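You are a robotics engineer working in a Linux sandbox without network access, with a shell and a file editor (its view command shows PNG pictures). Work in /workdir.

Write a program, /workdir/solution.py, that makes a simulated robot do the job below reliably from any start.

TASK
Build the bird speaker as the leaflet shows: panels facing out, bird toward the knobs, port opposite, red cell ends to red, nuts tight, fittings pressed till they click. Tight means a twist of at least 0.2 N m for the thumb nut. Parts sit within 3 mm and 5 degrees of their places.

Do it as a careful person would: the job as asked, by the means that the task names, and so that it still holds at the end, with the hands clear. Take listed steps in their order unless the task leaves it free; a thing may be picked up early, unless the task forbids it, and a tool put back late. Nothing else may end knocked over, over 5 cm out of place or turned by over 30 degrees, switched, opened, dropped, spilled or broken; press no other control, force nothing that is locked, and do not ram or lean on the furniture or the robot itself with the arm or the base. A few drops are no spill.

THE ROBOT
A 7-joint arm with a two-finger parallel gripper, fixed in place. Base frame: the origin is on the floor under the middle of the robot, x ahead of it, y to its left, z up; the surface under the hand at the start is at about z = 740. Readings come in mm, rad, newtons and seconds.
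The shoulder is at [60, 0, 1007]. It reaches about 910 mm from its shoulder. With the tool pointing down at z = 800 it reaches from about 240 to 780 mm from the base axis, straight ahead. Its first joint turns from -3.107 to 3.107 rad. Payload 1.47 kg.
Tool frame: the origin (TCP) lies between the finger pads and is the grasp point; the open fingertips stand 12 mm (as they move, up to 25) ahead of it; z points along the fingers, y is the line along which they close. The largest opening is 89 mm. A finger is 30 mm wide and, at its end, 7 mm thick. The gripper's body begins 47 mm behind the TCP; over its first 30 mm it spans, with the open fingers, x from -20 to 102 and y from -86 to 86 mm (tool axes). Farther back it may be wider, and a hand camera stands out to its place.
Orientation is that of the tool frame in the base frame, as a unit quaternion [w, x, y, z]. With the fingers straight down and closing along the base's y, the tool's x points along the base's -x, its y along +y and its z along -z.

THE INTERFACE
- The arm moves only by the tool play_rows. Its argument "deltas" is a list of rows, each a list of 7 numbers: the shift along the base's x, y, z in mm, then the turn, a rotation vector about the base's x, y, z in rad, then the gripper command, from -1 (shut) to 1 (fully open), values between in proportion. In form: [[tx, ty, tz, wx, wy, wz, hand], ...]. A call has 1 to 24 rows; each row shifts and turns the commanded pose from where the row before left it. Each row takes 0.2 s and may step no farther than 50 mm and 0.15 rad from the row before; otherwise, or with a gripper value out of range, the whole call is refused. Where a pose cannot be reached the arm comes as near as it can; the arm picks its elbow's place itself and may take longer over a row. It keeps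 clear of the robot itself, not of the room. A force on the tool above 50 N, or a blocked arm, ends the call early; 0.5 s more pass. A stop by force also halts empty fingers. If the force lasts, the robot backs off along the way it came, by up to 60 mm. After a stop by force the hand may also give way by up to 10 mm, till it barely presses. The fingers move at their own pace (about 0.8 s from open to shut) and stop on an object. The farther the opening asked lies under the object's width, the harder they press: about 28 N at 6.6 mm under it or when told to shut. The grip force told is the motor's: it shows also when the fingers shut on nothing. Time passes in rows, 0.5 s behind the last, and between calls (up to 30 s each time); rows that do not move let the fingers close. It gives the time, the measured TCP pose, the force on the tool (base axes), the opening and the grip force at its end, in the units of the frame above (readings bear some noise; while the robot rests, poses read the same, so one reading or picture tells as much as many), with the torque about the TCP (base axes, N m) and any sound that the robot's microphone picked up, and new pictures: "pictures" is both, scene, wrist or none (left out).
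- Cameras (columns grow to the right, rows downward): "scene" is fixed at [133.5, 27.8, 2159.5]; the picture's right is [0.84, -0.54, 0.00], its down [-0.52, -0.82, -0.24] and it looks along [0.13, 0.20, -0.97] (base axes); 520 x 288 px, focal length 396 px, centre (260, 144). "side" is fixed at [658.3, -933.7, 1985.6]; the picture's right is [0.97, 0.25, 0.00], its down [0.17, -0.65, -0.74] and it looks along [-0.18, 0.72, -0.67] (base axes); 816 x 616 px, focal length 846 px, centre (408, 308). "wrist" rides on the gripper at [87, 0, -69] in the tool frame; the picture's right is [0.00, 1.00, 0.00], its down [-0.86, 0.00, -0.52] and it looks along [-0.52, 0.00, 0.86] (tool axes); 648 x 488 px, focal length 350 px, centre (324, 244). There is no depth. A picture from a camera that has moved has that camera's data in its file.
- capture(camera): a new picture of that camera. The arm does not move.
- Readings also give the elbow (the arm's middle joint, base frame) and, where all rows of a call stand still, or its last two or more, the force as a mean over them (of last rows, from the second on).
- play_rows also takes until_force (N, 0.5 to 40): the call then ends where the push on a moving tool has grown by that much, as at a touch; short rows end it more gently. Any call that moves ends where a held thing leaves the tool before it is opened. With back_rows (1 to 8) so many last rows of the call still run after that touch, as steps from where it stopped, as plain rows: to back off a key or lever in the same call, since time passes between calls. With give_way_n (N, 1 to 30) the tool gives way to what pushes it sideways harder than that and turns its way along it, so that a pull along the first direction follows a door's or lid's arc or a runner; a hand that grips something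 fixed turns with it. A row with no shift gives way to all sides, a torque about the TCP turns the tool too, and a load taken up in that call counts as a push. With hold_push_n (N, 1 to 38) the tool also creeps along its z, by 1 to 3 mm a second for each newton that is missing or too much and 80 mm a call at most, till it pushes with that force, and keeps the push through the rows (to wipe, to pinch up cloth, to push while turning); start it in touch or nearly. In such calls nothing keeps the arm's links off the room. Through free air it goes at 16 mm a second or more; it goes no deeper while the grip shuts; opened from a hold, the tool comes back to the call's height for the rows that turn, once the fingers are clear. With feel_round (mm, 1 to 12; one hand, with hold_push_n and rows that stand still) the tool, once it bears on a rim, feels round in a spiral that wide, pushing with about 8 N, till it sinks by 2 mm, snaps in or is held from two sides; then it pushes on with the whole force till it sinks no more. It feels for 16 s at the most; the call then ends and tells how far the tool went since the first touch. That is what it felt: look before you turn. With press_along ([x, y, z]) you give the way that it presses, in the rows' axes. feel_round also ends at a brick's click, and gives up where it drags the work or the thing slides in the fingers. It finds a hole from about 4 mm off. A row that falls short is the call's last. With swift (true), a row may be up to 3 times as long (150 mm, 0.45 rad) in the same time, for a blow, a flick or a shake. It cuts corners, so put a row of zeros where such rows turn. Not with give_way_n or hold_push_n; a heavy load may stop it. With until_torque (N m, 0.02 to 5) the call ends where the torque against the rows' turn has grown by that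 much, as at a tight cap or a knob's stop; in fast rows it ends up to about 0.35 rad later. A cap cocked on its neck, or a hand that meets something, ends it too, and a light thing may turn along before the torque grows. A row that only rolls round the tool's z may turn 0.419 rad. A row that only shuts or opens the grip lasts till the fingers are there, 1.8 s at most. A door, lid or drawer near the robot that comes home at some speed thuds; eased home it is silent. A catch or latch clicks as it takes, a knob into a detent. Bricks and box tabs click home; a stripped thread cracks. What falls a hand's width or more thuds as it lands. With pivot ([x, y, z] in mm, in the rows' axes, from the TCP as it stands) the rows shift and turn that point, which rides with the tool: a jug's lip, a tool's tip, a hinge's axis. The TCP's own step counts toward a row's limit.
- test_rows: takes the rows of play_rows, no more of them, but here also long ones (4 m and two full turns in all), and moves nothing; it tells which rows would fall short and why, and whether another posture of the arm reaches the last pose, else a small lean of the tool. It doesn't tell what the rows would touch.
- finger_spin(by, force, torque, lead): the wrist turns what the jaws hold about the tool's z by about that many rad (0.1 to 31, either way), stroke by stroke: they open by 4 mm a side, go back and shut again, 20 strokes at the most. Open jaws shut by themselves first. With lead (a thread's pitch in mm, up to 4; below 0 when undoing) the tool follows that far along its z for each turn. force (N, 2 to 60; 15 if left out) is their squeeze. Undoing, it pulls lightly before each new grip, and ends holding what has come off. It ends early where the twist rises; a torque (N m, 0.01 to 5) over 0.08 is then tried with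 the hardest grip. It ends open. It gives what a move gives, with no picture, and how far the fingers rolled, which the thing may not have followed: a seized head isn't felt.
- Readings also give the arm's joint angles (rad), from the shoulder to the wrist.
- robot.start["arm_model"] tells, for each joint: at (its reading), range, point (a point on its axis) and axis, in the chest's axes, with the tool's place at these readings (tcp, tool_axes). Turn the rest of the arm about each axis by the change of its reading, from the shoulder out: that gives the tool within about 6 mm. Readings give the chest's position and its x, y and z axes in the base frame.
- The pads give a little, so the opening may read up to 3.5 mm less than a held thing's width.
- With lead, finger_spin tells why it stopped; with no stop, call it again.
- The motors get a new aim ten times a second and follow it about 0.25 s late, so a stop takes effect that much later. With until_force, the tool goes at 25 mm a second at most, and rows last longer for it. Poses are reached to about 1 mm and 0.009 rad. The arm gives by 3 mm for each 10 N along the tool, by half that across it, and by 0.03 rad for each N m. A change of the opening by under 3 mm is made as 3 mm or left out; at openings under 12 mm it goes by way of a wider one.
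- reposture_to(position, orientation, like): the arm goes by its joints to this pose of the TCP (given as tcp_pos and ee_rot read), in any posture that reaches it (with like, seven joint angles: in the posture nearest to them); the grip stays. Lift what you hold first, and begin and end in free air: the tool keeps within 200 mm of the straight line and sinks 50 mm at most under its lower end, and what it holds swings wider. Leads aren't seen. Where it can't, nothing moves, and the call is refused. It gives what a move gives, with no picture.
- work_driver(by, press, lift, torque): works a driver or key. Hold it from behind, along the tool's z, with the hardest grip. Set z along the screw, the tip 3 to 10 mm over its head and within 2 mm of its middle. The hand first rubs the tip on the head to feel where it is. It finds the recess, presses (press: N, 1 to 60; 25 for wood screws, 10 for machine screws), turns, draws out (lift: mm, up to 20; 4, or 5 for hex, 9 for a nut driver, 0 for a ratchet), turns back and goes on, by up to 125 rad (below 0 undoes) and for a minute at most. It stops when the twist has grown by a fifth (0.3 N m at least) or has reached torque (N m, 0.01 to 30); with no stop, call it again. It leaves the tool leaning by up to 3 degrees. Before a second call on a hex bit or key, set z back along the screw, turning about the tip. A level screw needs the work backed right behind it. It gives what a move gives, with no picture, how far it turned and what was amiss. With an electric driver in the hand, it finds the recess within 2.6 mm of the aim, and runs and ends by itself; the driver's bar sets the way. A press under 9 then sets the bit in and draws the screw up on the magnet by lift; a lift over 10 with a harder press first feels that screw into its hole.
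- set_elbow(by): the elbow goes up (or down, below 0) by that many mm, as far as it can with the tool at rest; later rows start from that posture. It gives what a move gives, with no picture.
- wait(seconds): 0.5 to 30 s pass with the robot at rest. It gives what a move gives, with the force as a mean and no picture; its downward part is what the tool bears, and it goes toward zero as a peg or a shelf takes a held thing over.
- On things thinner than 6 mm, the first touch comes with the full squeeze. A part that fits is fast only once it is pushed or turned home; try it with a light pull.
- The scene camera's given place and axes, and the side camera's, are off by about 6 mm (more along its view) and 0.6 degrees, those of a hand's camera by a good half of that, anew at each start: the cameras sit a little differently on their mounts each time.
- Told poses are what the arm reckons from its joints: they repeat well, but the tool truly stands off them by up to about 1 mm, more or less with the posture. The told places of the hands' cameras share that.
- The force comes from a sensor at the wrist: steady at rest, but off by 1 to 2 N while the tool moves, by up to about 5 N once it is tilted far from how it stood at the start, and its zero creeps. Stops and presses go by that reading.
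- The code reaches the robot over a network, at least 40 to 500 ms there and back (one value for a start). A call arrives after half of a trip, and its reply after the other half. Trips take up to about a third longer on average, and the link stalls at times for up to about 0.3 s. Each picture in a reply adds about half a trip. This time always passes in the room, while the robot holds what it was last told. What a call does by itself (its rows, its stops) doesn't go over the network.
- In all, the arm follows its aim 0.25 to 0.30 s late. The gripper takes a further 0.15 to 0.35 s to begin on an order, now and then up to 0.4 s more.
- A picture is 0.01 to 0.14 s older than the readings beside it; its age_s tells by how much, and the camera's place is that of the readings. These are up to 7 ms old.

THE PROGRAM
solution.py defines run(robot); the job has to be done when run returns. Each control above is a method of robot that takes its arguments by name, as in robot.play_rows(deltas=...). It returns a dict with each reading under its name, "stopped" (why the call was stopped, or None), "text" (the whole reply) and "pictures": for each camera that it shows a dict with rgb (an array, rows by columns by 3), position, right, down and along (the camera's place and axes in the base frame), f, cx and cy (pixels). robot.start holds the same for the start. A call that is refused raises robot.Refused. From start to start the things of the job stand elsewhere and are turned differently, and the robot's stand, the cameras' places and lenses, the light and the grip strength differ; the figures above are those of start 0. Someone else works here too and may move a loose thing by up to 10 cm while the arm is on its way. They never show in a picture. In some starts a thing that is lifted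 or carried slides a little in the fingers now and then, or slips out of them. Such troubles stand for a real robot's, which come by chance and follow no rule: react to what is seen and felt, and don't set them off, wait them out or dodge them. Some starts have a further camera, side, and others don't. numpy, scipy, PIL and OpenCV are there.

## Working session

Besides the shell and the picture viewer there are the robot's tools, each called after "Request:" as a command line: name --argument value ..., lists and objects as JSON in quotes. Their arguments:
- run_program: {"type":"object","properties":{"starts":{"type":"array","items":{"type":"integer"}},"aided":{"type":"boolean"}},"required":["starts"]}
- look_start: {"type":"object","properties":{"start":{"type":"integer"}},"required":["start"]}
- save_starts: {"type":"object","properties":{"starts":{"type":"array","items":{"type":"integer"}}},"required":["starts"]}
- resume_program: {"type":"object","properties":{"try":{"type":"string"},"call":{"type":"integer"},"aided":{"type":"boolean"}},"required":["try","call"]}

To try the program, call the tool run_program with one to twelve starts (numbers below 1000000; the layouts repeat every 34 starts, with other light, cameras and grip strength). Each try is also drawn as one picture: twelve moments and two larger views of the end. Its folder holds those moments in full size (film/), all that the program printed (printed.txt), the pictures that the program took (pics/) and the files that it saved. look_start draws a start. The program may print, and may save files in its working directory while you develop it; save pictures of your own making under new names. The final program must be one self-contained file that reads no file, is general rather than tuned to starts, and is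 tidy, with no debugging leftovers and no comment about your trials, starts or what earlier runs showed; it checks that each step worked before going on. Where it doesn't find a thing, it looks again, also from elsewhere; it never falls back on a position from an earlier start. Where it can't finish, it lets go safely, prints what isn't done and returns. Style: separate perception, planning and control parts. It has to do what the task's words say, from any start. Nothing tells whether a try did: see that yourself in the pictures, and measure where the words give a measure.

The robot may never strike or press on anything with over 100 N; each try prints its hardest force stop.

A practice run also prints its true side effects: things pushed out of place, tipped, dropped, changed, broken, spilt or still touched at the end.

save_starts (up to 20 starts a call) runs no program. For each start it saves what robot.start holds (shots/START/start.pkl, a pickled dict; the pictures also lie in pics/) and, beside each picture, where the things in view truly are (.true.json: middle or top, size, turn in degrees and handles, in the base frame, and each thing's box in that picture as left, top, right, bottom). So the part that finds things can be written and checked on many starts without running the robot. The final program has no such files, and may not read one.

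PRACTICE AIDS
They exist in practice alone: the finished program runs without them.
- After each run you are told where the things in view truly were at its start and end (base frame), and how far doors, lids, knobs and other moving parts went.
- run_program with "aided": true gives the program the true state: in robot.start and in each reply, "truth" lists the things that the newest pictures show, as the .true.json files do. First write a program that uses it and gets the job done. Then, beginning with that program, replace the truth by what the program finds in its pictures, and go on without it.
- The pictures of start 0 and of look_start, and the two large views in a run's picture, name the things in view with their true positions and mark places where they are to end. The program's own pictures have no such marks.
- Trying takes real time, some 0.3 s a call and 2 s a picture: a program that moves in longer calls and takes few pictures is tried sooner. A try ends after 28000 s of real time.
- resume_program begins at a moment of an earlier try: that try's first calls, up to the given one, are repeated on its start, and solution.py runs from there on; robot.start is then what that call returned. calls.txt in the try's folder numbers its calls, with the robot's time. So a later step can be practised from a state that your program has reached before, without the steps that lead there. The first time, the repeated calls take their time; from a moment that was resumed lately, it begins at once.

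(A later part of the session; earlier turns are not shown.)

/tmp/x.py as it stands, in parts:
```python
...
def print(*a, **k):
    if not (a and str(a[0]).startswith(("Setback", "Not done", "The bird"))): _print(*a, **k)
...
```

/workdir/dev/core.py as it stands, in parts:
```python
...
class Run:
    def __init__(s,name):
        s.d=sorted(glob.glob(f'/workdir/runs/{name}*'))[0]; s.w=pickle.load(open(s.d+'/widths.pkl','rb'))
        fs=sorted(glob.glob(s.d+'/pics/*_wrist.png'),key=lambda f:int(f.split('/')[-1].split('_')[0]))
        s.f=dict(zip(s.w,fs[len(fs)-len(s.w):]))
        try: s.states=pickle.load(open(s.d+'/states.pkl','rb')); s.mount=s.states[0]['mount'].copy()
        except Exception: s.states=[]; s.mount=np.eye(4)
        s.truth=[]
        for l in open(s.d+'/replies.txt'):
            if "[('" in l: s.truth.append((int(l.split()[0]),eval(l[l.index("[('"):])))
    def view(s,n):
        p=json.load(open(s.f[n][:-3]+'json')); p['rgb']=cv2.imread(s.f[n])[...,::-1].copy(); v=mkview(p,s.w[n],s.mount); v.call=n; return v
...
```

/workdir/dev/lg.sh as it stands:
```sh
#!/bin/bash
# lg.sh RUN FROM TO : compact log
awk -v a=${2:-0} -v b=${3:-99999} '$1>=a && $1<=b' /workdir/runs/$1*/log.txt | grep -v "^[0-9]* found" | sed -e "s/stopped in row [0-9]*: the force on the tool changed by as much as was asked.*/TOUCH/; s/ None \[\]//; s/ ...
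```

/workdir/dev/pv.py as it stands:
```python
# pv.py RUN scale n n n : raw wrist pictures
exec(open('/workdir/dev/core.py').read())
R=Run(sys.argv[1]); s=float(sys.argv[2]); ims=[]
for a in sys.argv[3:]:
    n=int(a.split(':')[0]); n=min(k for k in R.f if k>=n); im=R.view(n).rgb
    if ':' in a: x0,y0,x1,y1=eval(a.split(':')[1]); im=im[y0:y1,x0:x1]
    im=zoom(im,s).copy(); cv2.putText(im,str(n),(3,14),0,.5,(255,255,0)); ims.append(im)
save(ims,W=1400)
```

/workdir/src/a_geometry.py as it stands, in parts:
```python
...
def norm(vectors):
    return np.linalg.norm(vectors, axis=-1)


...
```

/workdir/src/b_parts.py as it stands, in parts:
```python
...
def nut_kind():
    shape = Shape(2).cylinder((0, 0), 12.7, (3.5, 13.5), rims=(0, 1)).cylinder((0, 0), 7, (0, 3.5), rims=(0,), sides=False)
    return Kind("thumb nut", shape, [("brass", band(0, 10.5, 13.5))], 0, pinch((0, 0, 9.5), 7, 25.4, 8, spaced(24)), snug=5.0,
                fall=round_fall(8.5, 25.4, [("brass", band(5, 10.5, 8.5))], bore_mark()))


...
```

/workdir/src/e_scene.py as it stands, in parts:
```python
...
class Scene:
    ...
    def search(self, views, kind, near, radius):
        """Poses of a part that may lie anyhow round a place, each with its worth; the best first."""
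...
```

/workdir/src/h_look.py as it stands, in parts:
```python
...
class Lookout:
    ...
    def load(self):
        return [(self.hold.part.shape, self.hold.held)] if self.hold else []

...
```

```bash
cd /workdir; W=170 dev/lg.sh 042_start14 270 390 | head -70; grep -E "^(38[2-7]) " runs/042_start14/replies.txt | cut -c1-520
```

```text
270 down [-0.1 -0.8 7.3 | -0 -2 2] [ 0.4 -1.4 1.1] c3 w25.9 row 9: the force on the tool changed by as much a
277 press [-0.6 -1.0 3.2 | 2 -0 2] [ 0.8 -1.8 10.2] c3 w25.9
281 held 0.72 [-0.1 0.3 -0.2 | 7 10 -1]
281 measured [-0.5 -0.7 3.2 | 1 1 1] [-0.2 -0.5 2.9] c3 w25.9
282 round [-0.6 -1.3 3.2 | -0 2 -2] [ 0. -0.6 2.8] c3 w25.9
283 down [-0.6 -1.6 3.3 | -2 0 -2] [-0.2 -0.6 0.8] c3 w25.9 row 4: the force on the tool changed by as much a
286 press [-0.7 -1.2 3.2 | 2 1 -2] [ 0.5 -1.3 9.4] c3 w25.9
289 held 0.71 [-0.2 0.4 -0.1 | 7 10 -1]
289 measured [-0.5 -1.2 3.0 | 1 2 -2] [-0.7 -0.1 3.4] c3 w25.9
290 round [-0.5 -1.2 3.0 | 5 1 3] [-0.5 0.5 3.6] c3 w25.9
291 down [-0.6 -1.3 2.9 | 1 -1 3] [ 0.1 -0.2 0.5] c3 w25.9 row 3: the force on the tool changed by as much a
294 press [-0.7 -1.4 2.9 | 1 -1 1] [ 0.2 -0.6 9.3] c3 w25.9
297 held 0.68 [-0.3 0.4 -0.1 | 7 10 -1]
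297 measured [-0.8 -1.5 3.1 | 5 -1 3] [-0.8 0.7 4.2] c3 w25.9
298 round [-0.4 -1.2 3.0 | 4 -3 1] [0.3 0.1 5.4] c3 w25.9
301 down [-0.6 -1.3 2.9 | 3 -1 -1] [ 0. -0.3 0.8] c3 w25.9 row 3: the force on the tool changed by as much a
305 press [-0.7 -1.3 2.9 | 5 1 -1] [-0.6 0.3 9.4] c3 w25.9
310 held 0.69 [-0.3 0.4 -0.2 | 7 10 -1]
310 measured [-0.5 -1.5 3.0 | 3 0 -0] [-0.1 -0.3 2.7] c3 w25.9
310 SETBACK the post does not go in None
319 plinth 0.53 [-2.0 2.6 1.0 | 0 -0 4]
321 held 0.74 [-1.0 0.3 3.1 | 7 9 -1]
321 plinth 0.65 [1.9 -2.6 0.5 | -0 -0 -4]
322 held 0.73 [-0.8 0.3 3.0 | 7 9 -0]
322 plinth 0.68 [-0.1 0.1 0.5 | -0 -0 1]
324 aimed [0.1 0.2 121.2 | 4 -0 -2] [-0.5 0.3 0.2] c3 w25.9
326 down [-0.1 -0.9 6.2 | -0 1 -2] [ 0.1 -0.3 1.1] c3 w25.9 row 9: the force on the tool changed by as much a
332 press [-0.6 -0.6 2.4 | 2 0 0] [0.3 0.3 9.9] c3 w25.9
336 held 0.74 [-0.7 0.5 2.9 | 6 8 -1]
336 measured [-0.4 -0.7 2.4 | 4 2 0] [-1. 0.6 3.5] c3 w25.9
337 round [-0.4 -0.5 2.4 | 1 2 -4] [-1.7 0.7 3.2] c3 w25.9
338 down [-0.6 -0.8 2.4 | -1 4 -4] [-0.1 -0.2 1.5] c3 w25.9 row 3: the force on the tool changed by as much a
342 press [-0.1 -0.6 2.4 | 0 0 -4] [-0.6 -2.3 10.5] c3 w25.9
346 held 0.72 [-0.7 0.4 2.8 | 7 9 -1]
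346 measured [-0.2 -0.7 2.4 | 1 -1 -3] [-0.6 -0.6 3.1] c3 w25.9
347 round [-0.8 -0.5 2.5 | 2 3 -1] [-0.2 0.7 5.2] c3 w25.9
349 down [-0.9 -0.8 2.4 | 0 3 -1] [-0.1 0.3 1.1] c3 w25.9 row 3: the force on the tool changed by as much a
352 press [-0.6 -0.8 2.5 | 2 3 -1] [-0.4 0.5 9.5] c3 w25.9
356 held 0.74 [-0.6 0.4 2.7 | 7 11 -1]
356 measured [-0.5 -0.9 2.4 | 0 4 -1] [ 0.1 -0. 3.2] c3 w25.9
357 round [-0.7 -0.6 2.6 | 1 1 -1] [-0.4 0.4 3.6] c3 w25.9
358 down [-0.6 -1.1 2.6 | -1 -1 -1] [-0.1 -0. 1.8] c3 w25.9 row 3: the force on the tool changed by as much a
362 press [-0.4 -0.7 2.6 | 2 -4 -1] [0.5 0.8 9.7] c3 w25.9
367 held 0.71 [-0.7 0.4 2.7 | 7 12 -1]
367 measured [-0.3 -0.8 2.6 | 0 1 -2] [-0. -0.2 3. ] c3 w25.9
367 SETBACK the post does not go in None
376 plinth 0.52 [-1.5 2.7 1.1 | 0 -0 3]
377 held 0.82 [-0.4 0.1 4.5 | 4 7 -0]
379 laid [0.0 -0.8 3.2 | -0 -3 -0] [-0.4 -0.1 0.5]
384 search post 0.97 [ 71.8 640.8 797.7] 0.16
384 search post 0.96 [ 71.8 640.8 797.9] 0.14
384 spot 0.44 0.84 [-1.2 1.2 -0.1 | 7 1 -2]
384 spot 0.41 0.63 [-1.9 0.6 0.0 | 7 -0 -2]
385 SETBACK the arm was stopped: it fell short None
387 SETBACK the arm was stopped: stopped in row 8: the arm was blocked (arm near the robot's body); the commanded pose is now the measured one None
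389 SETBACK the arm was stopped: stopped in row 1: the arm was blocked (arm near the robot's body); the commanded pose is now the measured one None
382 play_rows {'pictures': 'wrist'} 10 rows [-60.64 -17.55 103.74   0.01   0.01   0.81] hand -0.24 -> t: 969.4 | tcp_pos: [11.8, 622.2, 1002.0] | ee_rot: [-0.001, 0.383, 0.924, 0.0] | force: [0.3, -0.5, -0.5] | moment: [0.08, 0.02, 0.02] | width: 34.0 | grip_force: 0.0 | joint angles: [-1.155, -0.599, 2.616, 1.187, 0.291, 1.428, -0.86] | elbow: [3.0, 196.1, 1224.0] | joints allow a turn about the tool's z of: [0.349, -2.269] | chest position: [0.0, 0.1, 1007.1] | chest axes: [[1.0, 0.0, 0.0], [0.0, 1.0, 0.0], [0.0,
383 play_rows {'pictures': 'wrist'} 11 rows [  58.37 -128.6   -40.61    0.75    0.28   -0.71] hand -0.24 -> t: 972.7 | tcp_pos: [69.9, 493.4, 961.2] | ee_rot: [-0.261, 0.656, 0.66, 0.258] | force: [0.2, -1.0, -0.1] | moment: [0.09, 0.01, 0.04] | width: 34.0 | grip_force: 0.1 | joint angles: [-1.206, 0.211, 2.63, 2.615, -0.668, -0.037, 0.496] | elbow: [90.0, -6.9, 1303.2] | joints allow a turn about the tool's z of: [3.142, -4.014] | chest position: [0.0, 0.1, 1007.1] | chest axes: [[1.0, 0.0, 0.0], [0.0, 1.0, 0.0],
384 play_rows {'pictures': 'wrist'} 11 rows [ 64.76 124.13  40.49  -0.75   0.28  -0.72] hand -0.24 -> t: 976.1 | tcp_pos: [135.2, 617.4, 1000.7] | ee_rot: [0.0, 0.924, 0.382, 0.002] | force: [0.0, -0.1, -0.3] | moment: [0.02, -0.02, 0.02] | width: 34.0 | grip_force: 0.0 | joint angles: [-1.201, -0.654, 2.36, 1.199, 0.443, 1.454, 0.435] | elbow: [19.0, 207.2, 1216.9] | joints allow a turn about the tool's z of: [0.698, -3.665] | chest position: [0.0, 0.1, 1007.1] | chest axes: [[1.0, 0.0, 0.0], [0.0, 1.0, 0.0], [0.0
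385 play_rows {'pictures': 'wrist'} 14 rows [-141.82    2.07 -160.27    0.37   -0.67   -0.48] hand -0.24 -> t: 1001.4 | tcp_pos: [37.3, 619.0, 950.0] | ee_rot: [-0.014, 0.945, 0.205, 0.256] | force: [-0.5, -0.3, 0.2] | moment: [0.02, -0.08, 0.0] | width: 34.0 | grip_force: 0.1 | joint angles: [-1.169, -0.503, 2.892, 1.51, -0.44, 1.136, 1.513] | elbow: [-0.9, 176.1, 1239.0] | out of reach, approached as far as the arm can: row 6 (row 6: the arm would meet the robot's body; short by 10.0 mm and 0.052 rad) | joints al
386 play_rows {} 1 rows [ 0.  0.  0.  0. -0. -0.] hand -0.24 -> t: 1002.8 | tcp_pos: [37.2, 619.0, 949.9] | ee_rot: [-0.013, 0.945, 0.205, 0.255] | force: [-0.3, -0.5, 0.2] | mean force: [-0.31, -0.48, 0.21] | moment: [0.05, -0.06, 0.03] | width: 34.0 | grip_force: 0.1 | joint angles: [-1.169, -0.503, 2.892, 1.51, -0.44, 1.136, 1.511] | elbow: [0.0, 176.0, 1239.1] | joints allow a turn about the tool's z of: [0.0, -4.538] | chest position: [0.0, 0.1, 1007.1] | chest axes: [[1.0, 0.0, 0.0], [0.0, 1.0, 0.0], [0.0, 0.
387 play_rows {} 21 rows [ 303.61 -329.42  146.67   -0.23    0.48    0.36] hand -0.24 -> t: 1005.3 | tcp_pos: [37.0, 619.5, 1068.5] | ee_rot: [-0.015, 0.945, 0.205, 0.256] | force: [0.3, -0.7, 1.8] | moment: [0.05, 0.1, 0.06] | width: 34.0 | grip_force: 0.1 | joint angles: [-1.105, -0.482, 2.791, 1.23, -0.36, 1.403, 1.354] | elbow: [-5.2, 168.2, 1243.8] | joints allow a turn about the tool's z of: [0.0, -4.363] | chest position: [0.0, -0.1, 1007.1] | chest axes: [[1.0, 0.0, 0.0], [0.0, 1.0, 0.0002], [0.0, -0.0002, 
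```

```bash
cd /workdir; W=170 dev/lg.sh 042_start40 535 590 | head -60
```

```text
535 held 0.78 [-0.4 0.1 -0.2 | 0 4 -0]
535 case tray 0.68 [0.0 -0.2 0.6 | -0 0 -0]
538 aimed [0.1 0.0 9.3 | -3 2 2] [-0.1 -0.1 0.2] c3 w8.1
539 down [-0.6 0.0 0.3 | -0 2 4] [0.4 0.1 0.9] c3 w8.1 row 8: the force on the tool changed by as much a
542 press [-0.2 0.2 0.5 | 5 4 2] [0.3 0. 6.6] c3 w8.1
547 spot 0.78 0.91 [-0.0 0.4 0.0 | 6 -0 1]
547 plan 0.37 0.00 0.00 0.00
549 spot 0.57 0.76 [-0.1 -0.5 -0.1 | -10 -0 -5]
554 grip 8.10 28.00 [-0.1 0.1 0.3] [-0.0 -0.5 0.1 | 2 -0 -3]
556 SETBACK the arm was stopped: stopped in row 24: the held thing left the tool; the commanded pose is now the measured one None
560 search panel 0.05 [462.8 572. 792.9] 1.37
560 search panel -0.03 [462.8 572. 792.9] 1.37
563 plinth 0.50 [0.0 -0.3 0.3 | 0 -0 -0]
563 seated 0.28 0.00 [0.0 -0.1 2.9 | 10 -6 -2]
563 lacking panel
568 hint panel 0.80 0.60 [722.54 507.8 788.59]
568 hint panel 0.59 0.43 [435.7 761.72 790.91]
568 hint panel 0.50 0.38 [628.74 609.4 751.88]
568 hint panel 0.44 0.35 [137.8 30.62 780.77]
571 search panel 0.87 [615. 608.4 777.6] 42.92
571 search panel 0.82 [620.9 591.7 784. ] 29.21
571 panel 0.02 -0.00 0.19
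571 fallen panel [0.67 0.67 0.67 0.67] 0.02 bird
574 search panel 0.99 [633.4 606.2 756.8] 73.48
574 search panel 0.99 [633.4 606.2 756.8] 73.48
574 panel 0.05 -0.01 0.10
574 fallen panel [0.76 0.76 0.76 0.76] 0.05 bird
576 prise 8.00 None
576 prise inf None
576 SETBACK the fallen panel cannot be taken up [633.35 606.34 756.75]
580 search panel 0.88 [632.2 606.9 754.5] 104.64
580 search panel 0.88 [632.2 606.9 754.5] 104.64
580 panel 0.02 0.01 0.17
580 fallen panel [0.72 0.71 0.72 0.71] 0.02 bird
583 search panel 1.01 [641. 601.8 749.5] 89.98
583 search panel 1.01 [644.3 598.8 749.8] 89.97
583 panel 0.03 0.01 0.07
583 fallen panel [0.78 0.78 0.78 0.78] 0.03 bird
583 prise 8.00 None
583 prise inf None
583 SETBACK the fallen panel cannot be taken up [640.74 600.54 749.4 ]
587 search panel 0.93 [639. 601. 753.1] 104.34
587 search panel 0.90 [639. 601. 753.1] 103.99
587 panel 0.02 0.01 0.09
587 fallen panel [0.77 0.77 0.77 0.77] 0.02 bird
590 search panel 1.02 [608.3 631.6 750.6] 90.21
590 search panel 0.99 [606.7 633.1 750.2] 90.01
590 panel 0.09 -0.00 0.07
590 fallen panel [0.77 0.76 0.77 0.76] 0.09 bird
590 prise 8.00 None
590 prise inf None
590 SETBACK the fallen panel cannot be taken up [608.31 630.02 750.48]
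```

```bash
cd /workdir; W=150 dev/lg.sh 042_start14 0 270 | grep -E "calibration|=====|down|press|seated|grip|plan|plinth" | tail -42; python3 - <<'E'
import re
for l in open('/workdir/runs/042_start14/replies.txt'):
    n=int(l.split()[0])
    if n in (255,262,264,266,268,270,310,312,315,316,317,318,319,320,321,367,372,373,374,375,376,377,380,381,382,388,389):
        print(n,l.split()[1],re.search(r'tcp_pos: (\[.*?\])',l)[1],re.search(r'joint angles: (\[.*?\])',l)[1])
E
```

```text
130 down [0.1 0.4 10.0 | 16 -1 -5] [ 0.5 -0.2 3.1] c2 w59.9 row 4: the force on the tool changed by as much a
135 press [0.4 0.4 8.7 | 5 -4 -2] [-1. -1.7 15.7] c2 w59.9
145 down [0.5 0.4 9.5 | 19 -3 -26] [ 0.5 -0.1 2.1] c2 w59.9 row 2: the force on the tool changed by as much a
154 press [0.5 0.6 6.6 | 5 -5 -28] [-1.5 -3.2 19.8] c2 w59.9
161 down [0.1 0.4 7.5 | 12 -6 -19] [-0.8 1.3 1.5] c2 w59.9 row 4: the force on the tool changed by as much a
169 press [-0.2 0.2 2.8 | -1 -5 -20] [-0.2 1.3 16.4] c3 w59.9 heard: snap
174 plinth 0.66 [-0.1 -0.0 1.0 | -0 0 -0]
174 seated 0.67 0.91 [-0.2 -0.0 1.0 | 10 -8 -9]
174 ===== 3 post t 503.20
174 plan 0.41 0.00 0.00 0.00
180 grip 25.90 28.10 [-0.3 0.4 -0.1] [-0.0 -0.2 -0.2 | -3 -1 4]
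183 plinth 0.72 [-0.3 1.2 0.5 | 0 -0 -0]
184 plinth 0.72 [0.1 -0.0 0.6 | 0 -0 -0]
189 down [1.5 0.4 11.1 | 4 -1 -3] [-1. 2.5 -0.4] c3 w25.9 row 5: the force on the tool changed by as much a
197 press [1.3 0.2 -0.2 | -1 0 -1] [-0.1 4.8 3.1] c3 w25.9
202 press [1.2 0.1 -0.1 | 2 2 -3] [-0.8 0.8 8. ] c3 w25.9
207 plinth 0.69 [-0.1 0.1 1.1 | 0 -0 -0]
207 seated 0.57 0.85 [-0.1 0.1 0.8 | 3 -2 -8]
207 ===== 4 post t 571.30
207 plan 0.82 0.00 0.00 0.00
215 grip 25.90 28.20 [ 0. -0.1 0.2] [-0.2 -0.1 0.1 | 3 2 3]
218 plinth 0.69 [-1.1 -0.3 0.4 | 0 0 2]
219 plinth 0.68 [0.1 0.0 0.5 | 0 0 -0]
223 down [0.7 -0.4 0.1 | 1 -2 -5] [-0.8 0.2 0.7] c3 w25.9 row 13: the force on the tool changed by as much 
228 press [0.4 -0.4 0.1 | 2 2 -5] [-0.9 -0.3 8. ] c3 w25.9
232 plinth 0.69 [0.3 0.0 1.1 | 0 0 -0]
232 seated 0.66 0.84 [0.1 -0.0 -0.5 | -0 6 -3]
232 ===== 5 post t 635.30
232 plan 0.84 0.72 -0.06 0.00
237 grip 25.90 28.30 [-0.4 -0.4 0.3] [0.3 0.1 -0.7 | 1 -2 -3]
239 plinth 0.66 [-0.1 -0.4 0.5 | 0 0 4]
240 plinth 0.66 [0.0 -0.0 0.5 | 0 0 0]
250 down [-0.4 -0.6 0.7 | 2 1 4] [-0.2 0.2 0.9] c3 w25.9 row 13: the force on the tool changed by as much 
253 press [-0.6 -0.7 0.7 | 2 3 4] [-0.1 -1.5 7.9] c3 w25.9
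256 plinth 0.63 [-0.0 0.3 0.9 | 0 0 -1]
256 seated 0.69 0.61 [0.1 -0.1 -0.2 | 5 -2 -1]
256 ===== 6 post t 686.60
256 plan 1.35 0.00 0.00 0.00
262 grip 25.90 27.90 [ 0. -0.2 0.1] [-0.1 0.2 -0.6 | -2 -1 1]
265 plinth 0.66 [1.9 -3.7 0.5 | -0 -0 -10]
266 plinth 0.65 [-0.1 0.1 0.5 | -0 -0 -1]
270 down [-0.1 -0.8 7.3 | -0 -2 2] [ 0.4 -1.4 1.1] c3 w25.9 row 9: the force on the tool changed by as much a
255 play_rows [203.1, 495.7, 858.0] [0.264, 0.613, 1.164, 1.972, -0.668, 1.012, 1.281]
262 play_rows [59.5, 669.8, 844.6] [1.033, 1.108, 1.054, 1.117, -0.916, 1.375, 0.36]
264 play_rows [241.7, 411.2, 1001.4] [-0.206, 1.04, 1.934, 1.958, -0.946, 1.662, -1.599]
266 play_rows [254.5, 398.0, 991.8] [-0.255, 1.084, 1.944, 2.002, -0.977, 1.667, -1.721]
268 play_rows [254.6, 398.3, 978.8] [-0.267, 1.096, 1.929, 2.035, -0.998, 1.637, -1.714]
270 play_rows [254.5, 397.8, 864.6] [-0.271, 1.197, 1.707, 2.199, -1.199, 1.452, -1.658]
310 play_rows [254.4, 396.5, 860.1] [-0.284, 1.166, 1.688, 2.213, -1.185, 1.41, -1.665]
312 play_rows [254.2, 395.8, 1000.6] [-0.283, 1.051, 1.958, 2.004, -0.948, 1.649, -1.737]
315 play_rows [341.0, 289.7, 1095.6] [-1.026, 0.574, 2.173, 1.909, -0.466, 1.578, 0.424]
317 play_rows [267.7, 514.2, 1026.8] [0.222, 0.688, 1.403, 1.489, -0.674, 1.532, -0.747]
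318 play_rows [230.6, 355.2, 986.8] [-1.246, 0.824, 2.51, 2.766, -1.316, 0.787, 1.36]
319 play_rows [341.3, 466.1, 1026.7] [0.112, 0.429, 1.147, 1.58, -0.4, 1.384, 1.295]
320 play_rows [271.3, 407.9, 1005.4] [-0.319, 0.853, 1.861, 1.944, -0.815, 1.522, -1.161]
321 play_rows [254.1, 394.3, 999.6] [-0.307, 1.007, 1.948, 2.014, -0.92, 1.616, -1.756]
367 play_rows [253.8, 396.8, 862.5] [-0.295, 1.068, 1.663, 2.217, -1.121, 1.335, -1.695]
372 play_rows [340.7, 290.7, 1095.8] [-1.086, 0.527, 2.199, 1.913, -0.424, 1.557, 0.389]
374 play_rows [267.6, 513.0, 1026.3] [0.229, 0.614, 1.332, 1.51, -0.595, 1.484, -0.792]
375 play_rows [230.2, 354.3, 986.6] [-1.346, 0.782, 2.581, 2.777, -1.272, 0.712, 1.34]
376 play_rows [340.7, 464.8, 1026.7] [-1.197, -0.426, 1.998, 1.581, 0.394, 1.388, 0.761]
377 play_rows [72.9, 640.7, 877.4] [-1.23, -0.745, 2.611, 1.325, 0.374, 1.182, -0.199]
380 play_rows [72.4, 640.1, 853.0] [-1.223, -0.773, 2.609, 1.354, 0.396, 1.131, -0.211]
381 play_rows [72.7, 640.1, 898.0] [-1.213, -0.73, 2.576, 1.302, 0.384, 1.227, -0.202]
382 play_rows [11.8, 622.2, 1002.0] [-1.155, -0.599, 2.616, 1.187, 0.291, 1.428, -0.86]
388 play_rows [37.7, 619.3, 1065.9] [-1.105, -0.483, 2.793, 1.234, -0.36, 1.403, 1.353]
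389 play_rows [37.7, 619.3, 1065.9] [-1.103, -0.483, 2.791, 1.234, -0.358, 1.403, 1.353]
```

```bash
cd /workdir; grep -E "^(554|555|556) " runs/042_start40/replies.txt | cut -c1-330; python3 dev/pv.py 042_start40 0.7 557 571 574 ; tail -1 runs/042_start40/replies.txt | grep -o "\[(.*" | tr ')' '\n' | grep -i -E "panel|rose|side"
```

```text
554 play_rows {} 2 rows [ 0.  0.  0.  0.  0. -0.] hand -1.00 -> t: 1277.1 | tcp_pos: [263.0, 621.3, 854.8] | ee_rot: [-0.001, 0.907, -0.421, -0.002] | force: [-0.3, 0.4, 0.3] | mean force: [-0.36, 0.5, 0.26] | moment: [-0.05, -0.08, -0.03] | width: 8.1 | grip_force: 28.0 | joint angles: [0.986, 0.782, 0.403, 1.292, -0.307, 1.127
555 play_rows {'until_force': 25.0} 3 rows [ 0.  0. 15. -0.  0. -0.] hand -1.00 -> t: 1278.5 | tcp_pos: [262.9, 621.7, 869.7] | ee_rot: [0.0, 0.907, -0.421, -0.002] | force: [-0.2, 0.4, -0.4] | moment: [-0.05, -0.06, -0.03] | width: 8.1 | grip_force: 27.7 | joint angles: [0.988, 0.768, 0.405, 1.269, -0.3, 1.161, 2.278] | elbow: 
556 play_rows {} 24 rows [ 219.58 -210.4   140.58    0.     -0.      1.89] hand -1.00 -> t: 1283.9 | tcp_pos: [481.2, 412.1, 1010.9] | ee_rot: [-0.003, 0.873, 0.489, 0.0] | force: [-0.3, 0.6, 0.2] | moment: [-0.08, -0.06, -0.03] | width: 0.0 | grip_force: 22.2 | joint angles: [0.272, 0.471, 0.675, 1.391, -0.288, 1.375, -0.075] |
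, ('rosette p', 479.0, 399.0, 802.0, -14.0, 51
, ('rosette p', 392.0, 446.0, 811.0, -115.0, 0
```

View /workdir/v/m.png

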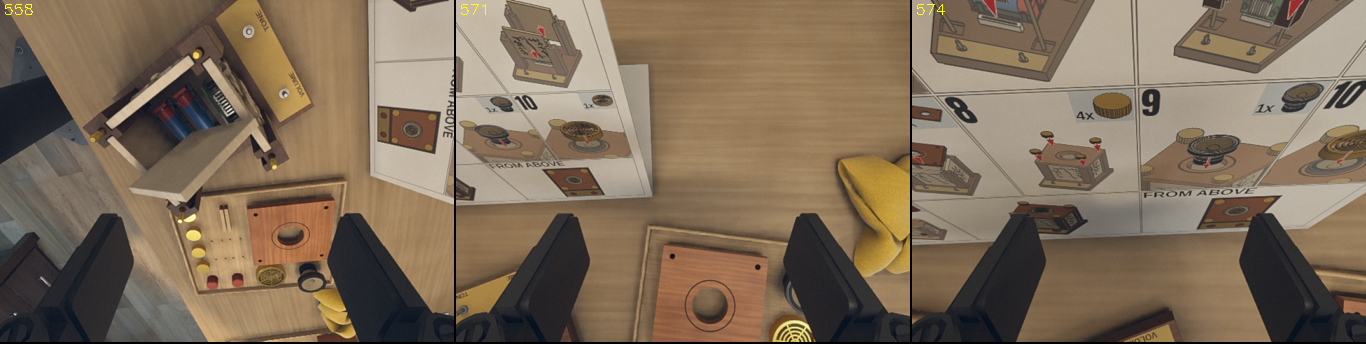

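```bash
cd /workdir; cat > /tmp/t.py <<'E'
import re,glob,numpy as np
rows=[]
for d in sorted(glob.glob('/workdir/runs/04[12]_*'))+sorted(glob.glob('/workdir/runs/03[0-9]_*')):
    try: J={int(l.split()[0]):eval(re.search(r'joint angles: (\[.*?\])',l)[1]) for l in open(d+'/replies.txt') if 'joint angles' in l}
    except Exception as e: continue
    step=None; last=None
    for l in open(d+'/log.txt'):
        w=l.split()
        if len(w)<2: continue
        if w[1]=='=====':
            if last and step in('post','port','bird','rosette','top'): rows.append((d[-11:],step,*last))
            step=w[3]; last=None
        if w[1]=='press':
            last=(J[int(w[0])][2],float(w[4]))
a=np.array([r[2:] for r in rows])
for lo,hi in ((-3,-.5),(-.5,0),(0,.4),(.4,.8),(.8,1.2),(1.2,1.6),(1.6,3)):
    m=(a[:,0]>=lo)&(a[:,0]<hi)
    if m.any(): print(lo,hi,m.sum(),'mean %.2f sd %.2f min %.1f max %.1f'%(a[m,1].mean(),a[m,1].std(),a[m,1].min(),a[m,1].max()))
E
python3 /tmp/t.py; grep -l set_elbow dev/*.py dev/*/*.py 2>/dev/null | head; tail -1 runs/042_start14/replies.txt | grep -o "\[(.*" | tr ')' '\n' | grep -i "corner"; grep -E "^384 " runs/042_start14/replies.txt | grep -o "\[(.*" | tr ')' '\n' | grep -i "corner"; grep calib runs/042_start14/log.txt
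```

```text
-3 -0.5 16 mean -0.07 sd 0.52 min -1.3 max 0.6
-0.5 0 44 mean -0.13 sd 0.61 min -1.5 max 0.8
0 0.4 30 mean -0.39 sd 0.70 min -1.7 max 0.6
0.4 0.8 13 mean -0.58 sd 0.63 min -1.5 max 0.5
0.8 1.2 5 mean 0.08 sd 0.47 min -0.7 max 0.7
, ('corner po', 206.0, 497.0, 809.0, -64.0, 0
, ('corner po', 306.0, 546.0, 809.0, -154.0, 0
, ('corner po', 74.0, 641.0, 796.0, -91.0, 0
, ('corner po', 355.0, 445.0, 809.0, 116.0, 0
, ('corner po', 206.0, 497.0, 809.0, -64.0, 0
, ('corner po', 306.0, 546.0, 809.0, -154.0, 0
, ('corner po', 74.0, 641.0, 796.0, -91.0, 0
, ('corner po', 355.0, 445.0, 809.0, 116.0, 0
8 calibration 0.66 [-0.7 -1.6 -0.0 | 7 4 -9] 736.47
```

```bash
cd /workdir; grep -n "class View" -A42 src/c_fit.py | head -70; cat > /tmp/t.py <<'E'
exec(open('/workdir/dev/core.py').read())
R=Run('042_start14')
T={int(l.split()[0]):(eval(re.search(r'tcp_pos: (\[.*?\])',l)[1]),eval(re.search(r'joint angles: (\[.*?\])',l)[1])[2]) for l in open(R.d+'/replies.txt')}
for n in list(R.f)[::6]:
    v=R.view(n); print(n,(v.tool[:3,3]-T[n][0]).round(1),T[n][1],end=' | ')
E
python3 /tmp/t.py; grep -h calib runs/04[12]*/log.txt | awk '{printf "%s ", $NF}'
```

```text
13:class View:
14-    """One picture of the hand's camera. The mount is the correction to the camera's told pose."""
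15-
16-    def __init__(self, picture, opening, mount):
17-        self.smooth = cv2.GaussianBlur(picture["rgb"].astype(np.float32), (0, 0), 0.7)
18-        self.size = np.array(self.smooth.shape[1::-1])
19-        self.focal = picture["f"]
20-        self.centre = np.array([picture["cx"], picture["cy"]]) - 0.5
21-        self.told = camera_pose(picture)
22-        self.tool = self.told @ inverse(CAMERA)
23-        self.opening = opening
24-        self.mount = mount
25-        self.carried = []       # shapes that ride with the tool and hide the bench, with their poses in it
26-        self.likenesses = {}
27-
28-    @property
29-    def camera(self):
30-        return self.told @ self.mount
31-
32-    @property
33-    def eye(self):
34-        return self.camera[:3, 3]
35-
36-    def project(self, points):
37-        local = carry(inverse(self.camera), points)
38-        return self.centre + self.focal * local[..., :2] / np.maximum(local[..., 2:], 1.0)
39-
40-    def sample(self, image, pixels):
41-        pixels = pixels.astype(np.float32)
42-        return cv2.remap(image, pixels[..., 0], pixels[..., 1], cv2.INTER_LINEAR, borderMode=cv2.BORDER_REPLICATE)
43-
44-    def lookup(self, image, points):
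45-        pixels = np.clip(self.project(points) + 0.5, 0, self.size - 1).astype(int)
46-        return image[pixels[..., 1], pixels[..., 0]]
47-
48-    def covered(self, shape, frame):
49-        """The pixels that a thing takes up."""
50-        mask = np.zeros(self.size[::-1], np.uint8)
51-        for piece in shape.pieces:
52-            pixels = np.clip(self.project(carry(frame, piece)), -5000, 5000)
53-            cv2.fillConvexPoly(mask, cv2.convexHull(np.round(pixels).astype(np.int32)), 1)
54-        return cv2.dilate(mask, np.ones((3, 3), np.uint8)) > 0
55-
4 [-0.7  0.5  0.2] 0.03 | 10 [-0.7  0.6  0.1] -0.33 | 17 [-0.7  0.2 -0.2] -0.241 | 53 [-0.9  0.5 -0.2] -0.176 | 90 [-1.   0.3  0.1] -0.223 | 106 [-0.3  0.5  0.3] 2.149 | 117 [-0.4  0.4  0.1] 1.075 | 183 [-1.2  0.4 -0.3] 0.995 | 232 [-1.   0.4 -0.1] 1.068 | 265 [-0.8  0.8 -0.1] 1.967 | 317 [-1.1  0.4 -0.2] 1.403 | 346 [-0.6  0.4 -0.1] 1.669 | 377 [-0.9  0.2 -0.2] 2.611 | 740.28 740.14 736.44 739.97 740.51 739.64 739.85 740.09 740.02 739.90 740.22 736.47 740.57 740.46 739.82 740.09 740.33 
```

```bash
cd /workdir; for r in 041_start14 042_start14 041_start15 041_start16; do echo == $r; W=120 dev/lg.sh $r 0 100 | grep -E "calibration|thumb|down|press|held|grip" | head -14; done; python3 - <<'E'
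import json,glob
for r in ('042_start14','042_start36','042_start39','042_start40','042_start41','042_start42'):
    f=sorted(glob.glob(f'/workdir/runs/{r}/pics/*wrist.json'))[1]; j=json.load(open(f)); print(r,j['f'],j['cx'],j['cy'],{k:v for k,v in j.items() if k not in('f','cx','cy','position','right','down','along')})
E
```

```text
== 041_start14
8 calibration 0.62 [-0.7 -1.7 -0.0 | 6 5 -9] 736.44
23 grip 18.10 27.50 [ 0.2 -0.2 -0.3] [-0.2 -0.6 -0.4 | -2 -3 2]
26 held 0.69 [0.2 -0.0 -0.1 | -0 3 -0]
27 held 0.67 [0.4 -0.1 -0.3 | -0 4 -1]
37 down [0.4 -0.1 6.2 | 2 0 -0] [ 0.6 2.1 -1.1] c0 w18.1 row 10: the force on the tool changed by as much 
43 press [0.3 0.1 0.8 | -5 -4 -0] [-0.6 1. 8.2] c1 w18.1 heard: snap
55 grip 18.10 28.00 [-0.3 -0.3 0. ] [0.4 0.1 0.5 | 0 -5 -1]
58 held 0.74 [-0.5 -0.0 -1.0 | 0 6 -0]
59 held 0.68 [-0.3 -0.2 -1.1 | 0 4 -1]
65 down [0.2 -0.2 6.1 | 1 -2 1] [0.2 0.4 0.5] c1 w18.1 row 10: the force on the tool changed by as much 
72 press [0.1 -0.1 0.4 | 3 2 1] [-0.3 -0.3 6.6] c2 w18.1
82 grip 1.50 24.40 [-0.1 -0.2 -0.3] [-0.3 0.5 0.0 | -0 -6 -2]
85 held 0.77 [0.2 0.1 0.0 | -2 5 0]
86 held 0.81 [0.1 0.0 0.0 | -2 5 0]
== 042_start14
8 calibration 0.66 [-0.7 -1.6 -0.0 | 7 4 -9] 736.47
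24 grip 18.10 27.80 [0.6 2. 0.1] [0.1 0.0 -0.5 | -0 0 -4]
27 held 0.72 [-0.0 -0.0 -0.2 | -0 -2 -0]
28 held 0.70 [0.1 -0.1 -0.3 | -0 -2 -1]
32 down [0.4 -0.5 6.5 | 1 -0 -2] [0.1 0.4 0.4] c0 w18.1 row 10: the force on the tool changed by as much 
38 press [0.3 -0.1 0.5 | 0 -3 -1] [-0.9 1. 7. ] c1 w18.1
50 grip 18.10 27.30 [-0.1 0. 0.2] [0.2 -0.4 0.1 | -3 -3 -3]
53 held 0.75 [-0.6 -0.0 -1.5 | 0 7 -0]
54 held 0.69 [-0.4 -0.1 -1.7 | 0 5 -0]
63 down [0.7 -0.4 6.0 | 3 1 1] [ 0.2 -0.4 0.3] c1 w18.1 row 10: the force on the tool changed by as much 
69 press [0.6 -0.2 0.9 | 1 0 2] [-0.8 0.6 7.2] c2 w18.1
81 grip 1.50 24.10 [-0.1 0. 0.2] [0.1 -0.4 0.5 | 1 2 0]
== 041_start15
8 calibration 0.76 [0.2 -1.9 2.6 | -3 0 -5] 739.97
22 grip 17.80 27.70 [-0.2 0.1 0. ] [-0.6 0.1 0.2 | -1 0 -0]
24 held 0.73 [0.4 -0.1 -0.5 | -0 2 1]
25 held 0.72 [0.5 -0.0 -0.6 | -0 6 0]
33 down [0.0 0.4 6.3 | -1 -4 -2] [0.7 0. 0.2] c0 w17.8 row 10: the force on the tool changed by as much 
40 press [0.1 -0.0 1.2 | 2 -2 -2] [-0.7 -0.3 7.3] c1 w17.8
50 grip 17.80 28.10 [-0.3 0.1 0.1] [0.6 0.1 -0.5 | 1 -0 3]
52 held 0.77 [-0.6 -0.1 0.3 | 0 -2 -1]
53 held 0.73 [-0.5 0.0 0.2 | 0 -1 -1]
60 down [0.1 0.2 6.1 | 7 -1 -5] [-0.1 0.6 -0.1] c1 w17.8 row 10: the force on the tool changed by as much 
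65 press [0.3 0.1 1.7 | 11 1 -4] [-0.7 0.8 5.8] c2 w17.8
75 grip 1.80 23.80 [0.2 0.2 0.1] [-0.1 0.3 -0.4 | 2 -2 1]
77 held 0.81 [0.2 -0.1 0.3 | -0 1 -0]
78 held 0.76 [0.3 -0.0 0.1 | -3 1 -1]
== 041_start16
8 calibration 0.70 [-5.2 2.1 2.0 | -6 1 6] 740.51
22 grip 17.90 27.80 [0.1 0. 0. ] [-0.4 0.3 -0.4 | -0 -1 -4]
24 held 0.71 [0.1 0.1 0.1 | 0 5 -0]
25 held 0.73 [0.0 -0.0 0.0 | -0 12 0]
31 down [-0.3 -0.2 6.3 | 3 0 4] [ 0. -0.1 0.6] c0 w17.9 row 10: the force on the tool changed by as much 
37 press [-0.3 -0.1 0.8 | 2 5 5] [1.4 0.9 5.7] c1 w17.9
48 grip 17.90 27.50 [ 0.1 -0.1 -0.5] [-0.3 0.5 -0.2 | 4 -1 -3]
50 held 0.70 [0.1 0.1 0.4 | -0 5 1]
51 held 0.70 [-0.0 -0.0 0.3 | 0 14 0]
54 down [0.1 0.0 6.0 | 4 -2 3] [-0.3 0.3 0.5] c1 w17.9 row 10: the force on the tool changed by as much 
60 press [-0.0 0.1 0.8 | 2 7 3] [2.1 1.9 6.8] c2 w17.9 heard: snap
73 grip 1.60 24.20 [ 0.2 0.2 -0.2] [-0.5 0.0 0.0 | -1 -1 0]
75 held 0.70 [0.3 -0.1 -0.3 | 0 2 -0]
76 held 0.66 [0.3 -0.1 -0.3 | 0 0 -0]
042_start14 349.9 324.0 244.0 {'age_s': 0.038}
042_start36 349.9 324.0 244.0 {'age_s': 0.04}
042_start39 349.9 324.0 244.0 {'age_s': 0.035}
042_start40 349.9 324.0 244.0 {'age_s': 0.047}
042_start41 349.9 324.0 244.0 {'age_s': 0.03}
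042_start42 349.9 324.0 244.0 {'age_s': 0.08}
```

```bash
cd /workdir; sed -n 56,200p src/c_fit.py
```

```text
    def clear(self):
        """The pixels that show neither the fingers, nor what they carry, nor the picture's border."""
        clear = np.pad(np.ones(self.size[::-1] - 10, bool), 5)
        for shape, held in [(finger_shape(round(self.opening)), np.eye(4)), *self.carried]:
            clear &= ~self.covered(shape, self.tool @ held)
        return clear

    def sees(self, points, others=()):
        """Which points lie in the picture, hidden neither by the fingers nor by the other things."""
        seen = self.lookup(self.clear, points)
        for shape, frame in others:
            back = inverse(frame)
            seen[seen] = ~shape.hides(carry(back, self.eye), carry(back, points[seen]), 0.8)
        return seen

    def tones(self):
        """Each pixel's colour against the bench's wood, which takes out exposure and colour cast."""
        logs = np.log(self.smooth + 8)
        tones = np.dstack([logs[..., 0], logs[..., 0] - logs[..., 1], logs[..., 1] - logs[..., 2]])
        lit = tones[::4, ::4][tones[::4, ::4, 0] > 4.6]
        wood = np.array([5.2, 0.23, 0.31])
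        for width in (0.1, 0.07, 0.05, 0.04):
            alike = lit[norm(lit[:, 1:] - wood[1:]) < width]
            if len(alike) > 200:
                wood = np.median(alike, axis=0)
        return tones - wood.astype(np.float32)

    def grain(self):
        """Each pixel's edge strength, 0 to 1, as a vector at twice the angle of the edge's normal."""
        scale = 8 * np.sqrt(self.smooth.mean(axis=2, keepdims=True) + 20)
        right, down = (cv2.Sobel(self.smooth, cv2.CV_32F, *order) / scale for order in ((1, 0), (0, 1)))
        doubled = np.dstack([(right ** 2 - down ** 2).sum(axis=2), (2 * right * down).sum(axis=2)])
        return cv2.GaussianBlur(doubled / (norm(doubled)[..., None] + 0.2), (0, 0), 1.0)

    def likeness(self, colour):
        """How well each pixel has the colour, 0 to 1."""
        if colour not in self.likenesses:
            misses = [np.maximum(np.abs(self.tones - spans.mean(axis=1)) - np.ptp(spans, axis=1) / 2, 0)
                      for spans in np.float32(COLOURS[colour])]
            self.likenesses[colour] = np.max([np.exp(-np.square(miss) @ np.float32([70, 800, 500])) for miss in misses], axis=0)
        return self.likenesses[colour]


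def visible_edges(view, shape, frame, others):
    """The shape's edge points and directions that the view shows, in the shape's own frame."""
    eye = carry(inverse(frame), view.eye)
    points, tangents = shape.edges_from(eye)
    rays = unit(points - eye)
    keep = ~shape.hides(eye, points, -0.15) & (norm(np.cross(rays, tangents)) > 0.25)
    keep[keep] = ~shape.hides(eye, points[keep] - 50 * rays[keep], 1.0)     # edges that merge with nearer ones
    keep[keep] = view.sees(carry(frame, points[keep]), others)
    return points[keep], tangents[keep]


def edge_normals(view, frame, points, tangents):
    pixels = view.project(carry(frame, points))
    along = unit(view.project(carry(frame, points + 0.1 * tangents)) - pixels)
    return pixels, along, along[:, ::-1] * (1, -1)


def match_edges(view, frame, points, tangents, reach):
    """Looks across each edge for a step in colour. Gives its offset in pixels and its strength, 0 to 1."""
    pixels, along, across = edge_normals(view, frame, points, tangents)
    span = np.ceil(2.2 * reach) + 1.5
    offsets = np.arange(-span, span + 0.1, 0.5)
    lines = pixels[:, None] + offsets[None, :, None] * across[:, None]
    colour = sum(view.sample(view.smooth, lines + k * along[:, None]) for k in (-1.5, 0, 1.5)) / 3
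    step = norm(colour[:, 2:] - colour[:, :-2]) / np.sqrt(colour[:, 1:-1].mean(axis=2) + 20)
    left, middle, right = step[:, :-2], step[:, 1:-1], step[:, 2:]
    strength = np.where((middle > left) & (middle >= right), middle ** 2 / (middle ** 2 + 0.6 ** 2), 0)
    offset = offsets[2:-2] + 0.25 * (right - left) / np.maximum(2 * middle - left - right, 1e-6)
    offset = np.where(strength > 0, offset, 0)
    best = np.argmax(strength * np.sqrt(middle) * np.exp(-0.5 * (offset / reach) ** 2), axis=1)
    rows = np.arange(len(points))
    return offset[rows, best], strength[rows, best], across


def edge_equations(view, frame, points, tangents, reach):
    """For each edge point: how far off it is in the picture, how surely so, and how that
    changes with a twist of the frame (six numbers) and of the camera (six more)."""
    offsets, strengths, across = match_edges(view, frame, points, tangents, reach)
    to_camera = inverse(view.camera) @ frame
    local = carry(to_camera, points)
    slope = np.c_[across, -(across * local[:, :2]).sum(axis=1) / local[:, 2]] * (view.focal / local[:, 2:])
    in_frame = slope @ to_camera[:3, :3]
    return np.c_[offsets, strengths, in_frame, np.cross(points, in_frame), -slope, -np.cross(local, slope)]


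def robust_step(equations, spread, moved, reach):
    """The twist that best meets the equations, with little regard for stray edges."""
    offsets, strengths, rows = equations[:, 0], equations[:, 1], equations[:, 2:2 + len(spread)]
    prior, change = 1 / np.square(spread), np.zeros(len(spread))
    for _ in range(3):
        weights = 0.5 * strengths / (1 + ((offsets - rows @ change) / (0.8 * reach)) ** 2) ** 2
        change = np.linalg.solve(rows.T @ (rows * weights[:, None]) + np.diag(prior),
                                 rows.T @ (weights * offsets) - prior * moved)
    return change


def narrowing(reach):
    return np.r_[np.geomspace(max(reach, 0.8), 0.8, 8), 0.8, 0.8]


@dataclass
class Fit:
    frame: np.ndarray
    support: float      # the share of the visible edges that the pictures confirm


def fit_shape(views, shape, guess, spread, others=(), reach=3.0, pivot=np.eye(4)):
    """Moves the shape till its edges lie on those in the views.

    spread tells how far the guess may be off, as a twist about the pivot, a frame on the shape."""
    frame, back = guess @ pivot, inverse(pivot)
    for turn, scale in enumerate(narrowing(reach)):
        if turn % 4 == 0:
            edges = [(view, *visible_edges(view, shape, frame @ back, others)) for view in views]
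            edges = [(view, carry(back, points), tangents @ back[:3, :3].T) for view, points, tangents in edges if len(points)]
        if not edges:
            return Fit(guess, 0.0)
        equations = np.vstack([edge_equations(view, frame, points, tangents, scale) for view, points, tangents in edges])
        change = robust_step(equations, spread, twist_of(inverse(guess @ pivot) @ frame), scale)
        frame = frame @ pose(change[:3], change[3:])
    return Fit(frame @ back, np.sum(equations[:, 1] * np.exp(-0.5 * (equations[:, 0] / 0.9) ** 2)) / (len(equations) + 5))


def fit_mount(views, shape, guess, reach):
    """Corrects the camera's mount, which the views share, by the fingertips and by a level thing in view."""
    frame, mount = guess, views[0].mount
    for scale in narrowing(reach):
        equations = []
        for view in views:
            points, tangents = visible_edges(view, shape, frame, ())
            if len(points):
                equations.append(edge_equations(view, frame, points, tangents, scale))
            fingers = edge_equations(view, view.tool, *fingertip_edges(view.opening), 2 * scale)
            equations.append(fingers * np.r_[0.5, 8, [0] * 6, [0.5] * 6])
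        change = robust_step(np.vstack(equations), np.array([8, 8, 3, 1e-4, 1e-4, 0.05, 4, 4, 4, 0.015, 0.015, 0.015]),
                             np.r_[twist_of(inverse(guess) @ frame), twist_of(mount)], scale)
        frame = frame @ pose(change[:3], change[3:6])
        mount[:] = mount @ pose(change[6:9], change[9:])
    return frame
```

```bash
cd /workdir; cat > /tmp/t.py <<'E'
exec(open('/workdir/dev/core.py').read())
for d in sorted(glob.glob('/workdir/runs/04[12]_*')):
    st=pickle.load(open(d+'/states.pkl','rb')) if os.path.exists(d+'/states.pkl') else None
    if not st: continue
    st=st[0]; T=None
    for l in open(d+'/replies.txt'):
        if "[('" in l and int(l.split()[0])<=st['call']:
            t=eval(l[l.index("[('"):]); T={**(T or {}),**{(x[0],round(x[1]/8),round(x[2]/8)):x for x in t}}
    out=[]
    for kind,name in (('thumb nut','thumb'),('post','corner')):
        e=[]
        for th in st['loose']:
            if th['kind']==kind:
                c=[np.array(x[1:3]) for x in T.values() if x[0].startswith(name)]
                c=min(c,key=lambda c:norm(c-th['frame'][:2,3])); e.append(th['frame'][:2,3]-c)
        out.append(np.median(e,0).round(1))
    print(d[-11:],round(st['bench'],1),*out,np.median(st['offsets'],0).round(1),[x[3] for x in T.values() if x[0].startswith('thumb')][:1])
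E
python3 /tmp/t.py
```

```text
Traceback (most recent call last):
  File "/tmp/t.py", line 15, in <module>
    c=min(c,key=lambda c:norm(c-th['frame'][:2,3])); e.append(th['frame'][:2,3]-c)
ValueError: min() iterable argument is empty
```

```bash
cd /workdir; grep -E "^9 " runs/042_start14/replies.txt | grep -o "\[(.*" | tr ')' '\n' | cut -d"'" -f2 | sort | uniq | tr '\n' ' '; sed -i "s/('thumb nut','thumb')/('knob','knob')/; s/x\[0\].startswith('thumb')/x[0].startswith('knob')/; s/x\[0\].startswith(name)/name in x[0]/" /tmp/t.py; python3 /tmp/t.py
```

```text
] amplifier battery c bird pane brass gri corner po port pane rosette p small lou speaker p top board wooden kn Traceback (most recent call last):
  File "/tmp/t.py", line 15, in <module>
    c=min(c,key=lambda c:norm(c-th['frame'][:2,3])); e.append(th['frame'][:2,3]-c)
ValueError: min() iterable argument is empty
```

```bash
cd /workdir; sed -i "s/('knob','knob')/('knob','wooden')/; s/startswith('knob')/startswith('wooden')/" /tmp/t.py; python3 /tmp/t.py
```

```text
/041_start1 740.3 [-17.4 -18.8] [ 0.8 -0.6] [ 1.   0.2 -0.1] [754.0]
041_start10 740.1 [-19.8 -15.8] [-1.   1.2] [-0.7  1.   0.2] [754.0]
041_start14 736.4 [-20.4 -20.2] [-1.5 -2.2] [-0.9  0.4  0.1] [754.0]
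041_start15 740.0 [-15.8 -19.3] [0.  0.5] [0.6 1.  0.1] [754.0]
041_start16 740.5 [-20.2 -17.1] [ 0.6 -1.1] [ 0.4 -1.   0.1] [754.0]
041_start17 739.8 [-17.6 -19.3] [ 0.6 -0.1] [ 1.  -0.6  0.1] [754.0]
041_start18 740.1 [-14.  -21.6] [ 1.3 -0.7] [ 0.9 -0.7  0.1] [754.0]
041_start19 740.0 [-17.1 -20.3] [ 0.4 -1. ] [ 0.2 -1.2  0.1] [754.0]
/041_start3 739.9 [-19.4 -20.9] [-1.4 -1.6] [-0.9 -0.7  0.1] [754.0]
/041_start4 740.2 [-20.2 -17. ] [-0.7  0.5] [-1.   0.3  0.1] [754.0]
042_start14 736.5 [-20.4 -20.1] [-1.7 -2.1] [-0.8  0.4  0.1] [754.0]
042_start36 740.6 [-18.5 -15. ] [-0.8  1.5] [0.3 1.  0. ] [754.0]
042_start39 740.5 [-19.3 -16. ] [ 0.1 -0.2] [-0.3 -0.7 -0.1] [754.0]
042_start40 739.8 [-19.7 -16.7] [1.5 0.1] [1.  0.5 0.1] [754.0]
042_start41 740.1 [-17.4 -21.8] [-0.5  0.2] [-1.2  0.2  0.2] [754.0]
042_start42 740.3 [-20.5 -16.6] [0.1 1.1] [-0.5  1.1  0.1] [754.0]
```

```bash
cd /workdir; grep -h "reposture_to" runs/042_start14/replies.txt | sed -e "s/\[('.*//; s/| chest position.*//; s/np.float64//g" | cut -c1-620; grep -c reposture_to runs/04[12]*/replies.txt | tr '\n' ' '; python3 - <<'E'
import re
print([(int(l.split()[0]),eval(re.search(r'joint angles: (\[.*?\])',l)[1])[2]) for l in open('/workdir/runs/042_start14/replies.txt') if 86<=int(l.split()[0])<=122])
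E
```

```text
3 reposture_to {'position': [341.6, 290.7, 1099.9], 'orientation': [0.0019999310035706337, 0.9199682616424505, 0.3919864766998268, -0.0009999655017852724], 'like': [0.8029578069664541, -0.3, 0, 2.1, 0, 1.35, -0.000571797783860184]}  -> t: 8.7 | tcp_pos: [341.8, 290.8, 1100.2] | ee_rot: [0.0, 0.92, 0.392, -0.001] | force: [-0.1, -0.3, -0.1] | moment: [0.04, -0.03, 0.01] | width: 88.8 | grip_force: 0.0 | joint angles: [0.771, -0.243, 0.024, 1.913, 0.005, 1.473, -0.01] | elbow: [44.9, -12.1, 1303.9] 
runs/041_start1/replies.txt:1 runs/041_start10/replies.txt:1 runs/041_start14/replies.txt:4 runs/041_start15/replies.txt:1 runs/041_start16/replies.txt:1 runs/041_start17/replies.txt:2 runs/041_start18/replies.txt:1 runs/041_start19/replies.txt:1 runs/041_start2/replies.txt:12 runs/041_start3/replies.txt:2 runs/041_start4/replies.txt:2 runs/041_start5/replies.txt:12 runs/042_start14/replies.txt:1 runs/042_start36/replies.txt:9 runs/042_start39/replies.txt:2 runs/042_start40/replies.txt:2 runs/042_start41/replies.txt:1 runs/042_start42/replies.txt:6 [(86, -0.45), (87, -0.34), (88, -0.517), (89, -0.26), (90, -0.223), (91, -0.175), (92, -0.164), (93, -0.002), (94, 0.131), (95, 0.077), (96, 0.086), (97, -1.824), (98, -1.957), (99, -1.958), (100, -2.07), (101, -2.068), (102, -2.072), (103, -1.983), (104, 1.281), (105, 1.51), (106, 2.149), (107, 1.984), (108, 1.984), (109, 2.136), (111, 1.653), (112, 2.014), (113, 1.447), (114, 1.524), (115, 1.079), (116, 1.054), (117, 1.075), (118, 1.049), (119, 1.049), (120, 1.049), (121, 1.047), (122, 1.045)]
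```

```bash
cd /workdir; cat dev/build.py; sed -n '312,318p' runs/042_start14/calls.txt | cut -c1-220; cat > solution.py <<'E'
def run(robot):
    def say(n,r): print(n,r["t"],r["tcp_pos"],r["joint angles"],r["elbow"],r["stopped"])
    say("start",robot.start)
    for by in (300,300,100):
        try:
            r=robot.set_elbow(by=by); say(by,r); print(r["text"][-200:].split("chest axes")[-1][60:])
        except robot.Refused as e: print("refused",e)
E
```

```text
import sys,glob,pickle,base64,argparse
a=argparse.ArgumentParser(); a.add_argument('--run'); a.add_argument('--step',type=int); a.add_argument('--stop',type=int,default=99); a.add_argument('--extra'); a=a.parse_args()
s=''.join(open(f).read() for f in sorted(glob.glob('/workdir/src/[a-y]_*.py')))+open('/workdir/dev/wrap.py').read()
st=''
if a.run:
    S=[x for x in pickle.load(open(glob.glob(f'/workdir/runs/{a.run}*/states.pkl')[0],'rb')) if x['built']==a.step][0]
    st=base64.b64encode(pickle.dumps(S)).decode(); print('resume at call',S['call'])
s+=f'\nSTATE={st!r}\nSTOP={a.stop}\n'
if a.extra: s+=open(a.extra).read()
open('/workdir/solution.py','w').write(s); compile(s,'s','exec')
312 803.2 s play_rows
313 808.9 s play_rows
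314 811.0 s play_rows
315 815.2 s play_rows
316 819.6 s play_rows
317 823.0 s play_rows
318 831.5 s play_rows
```

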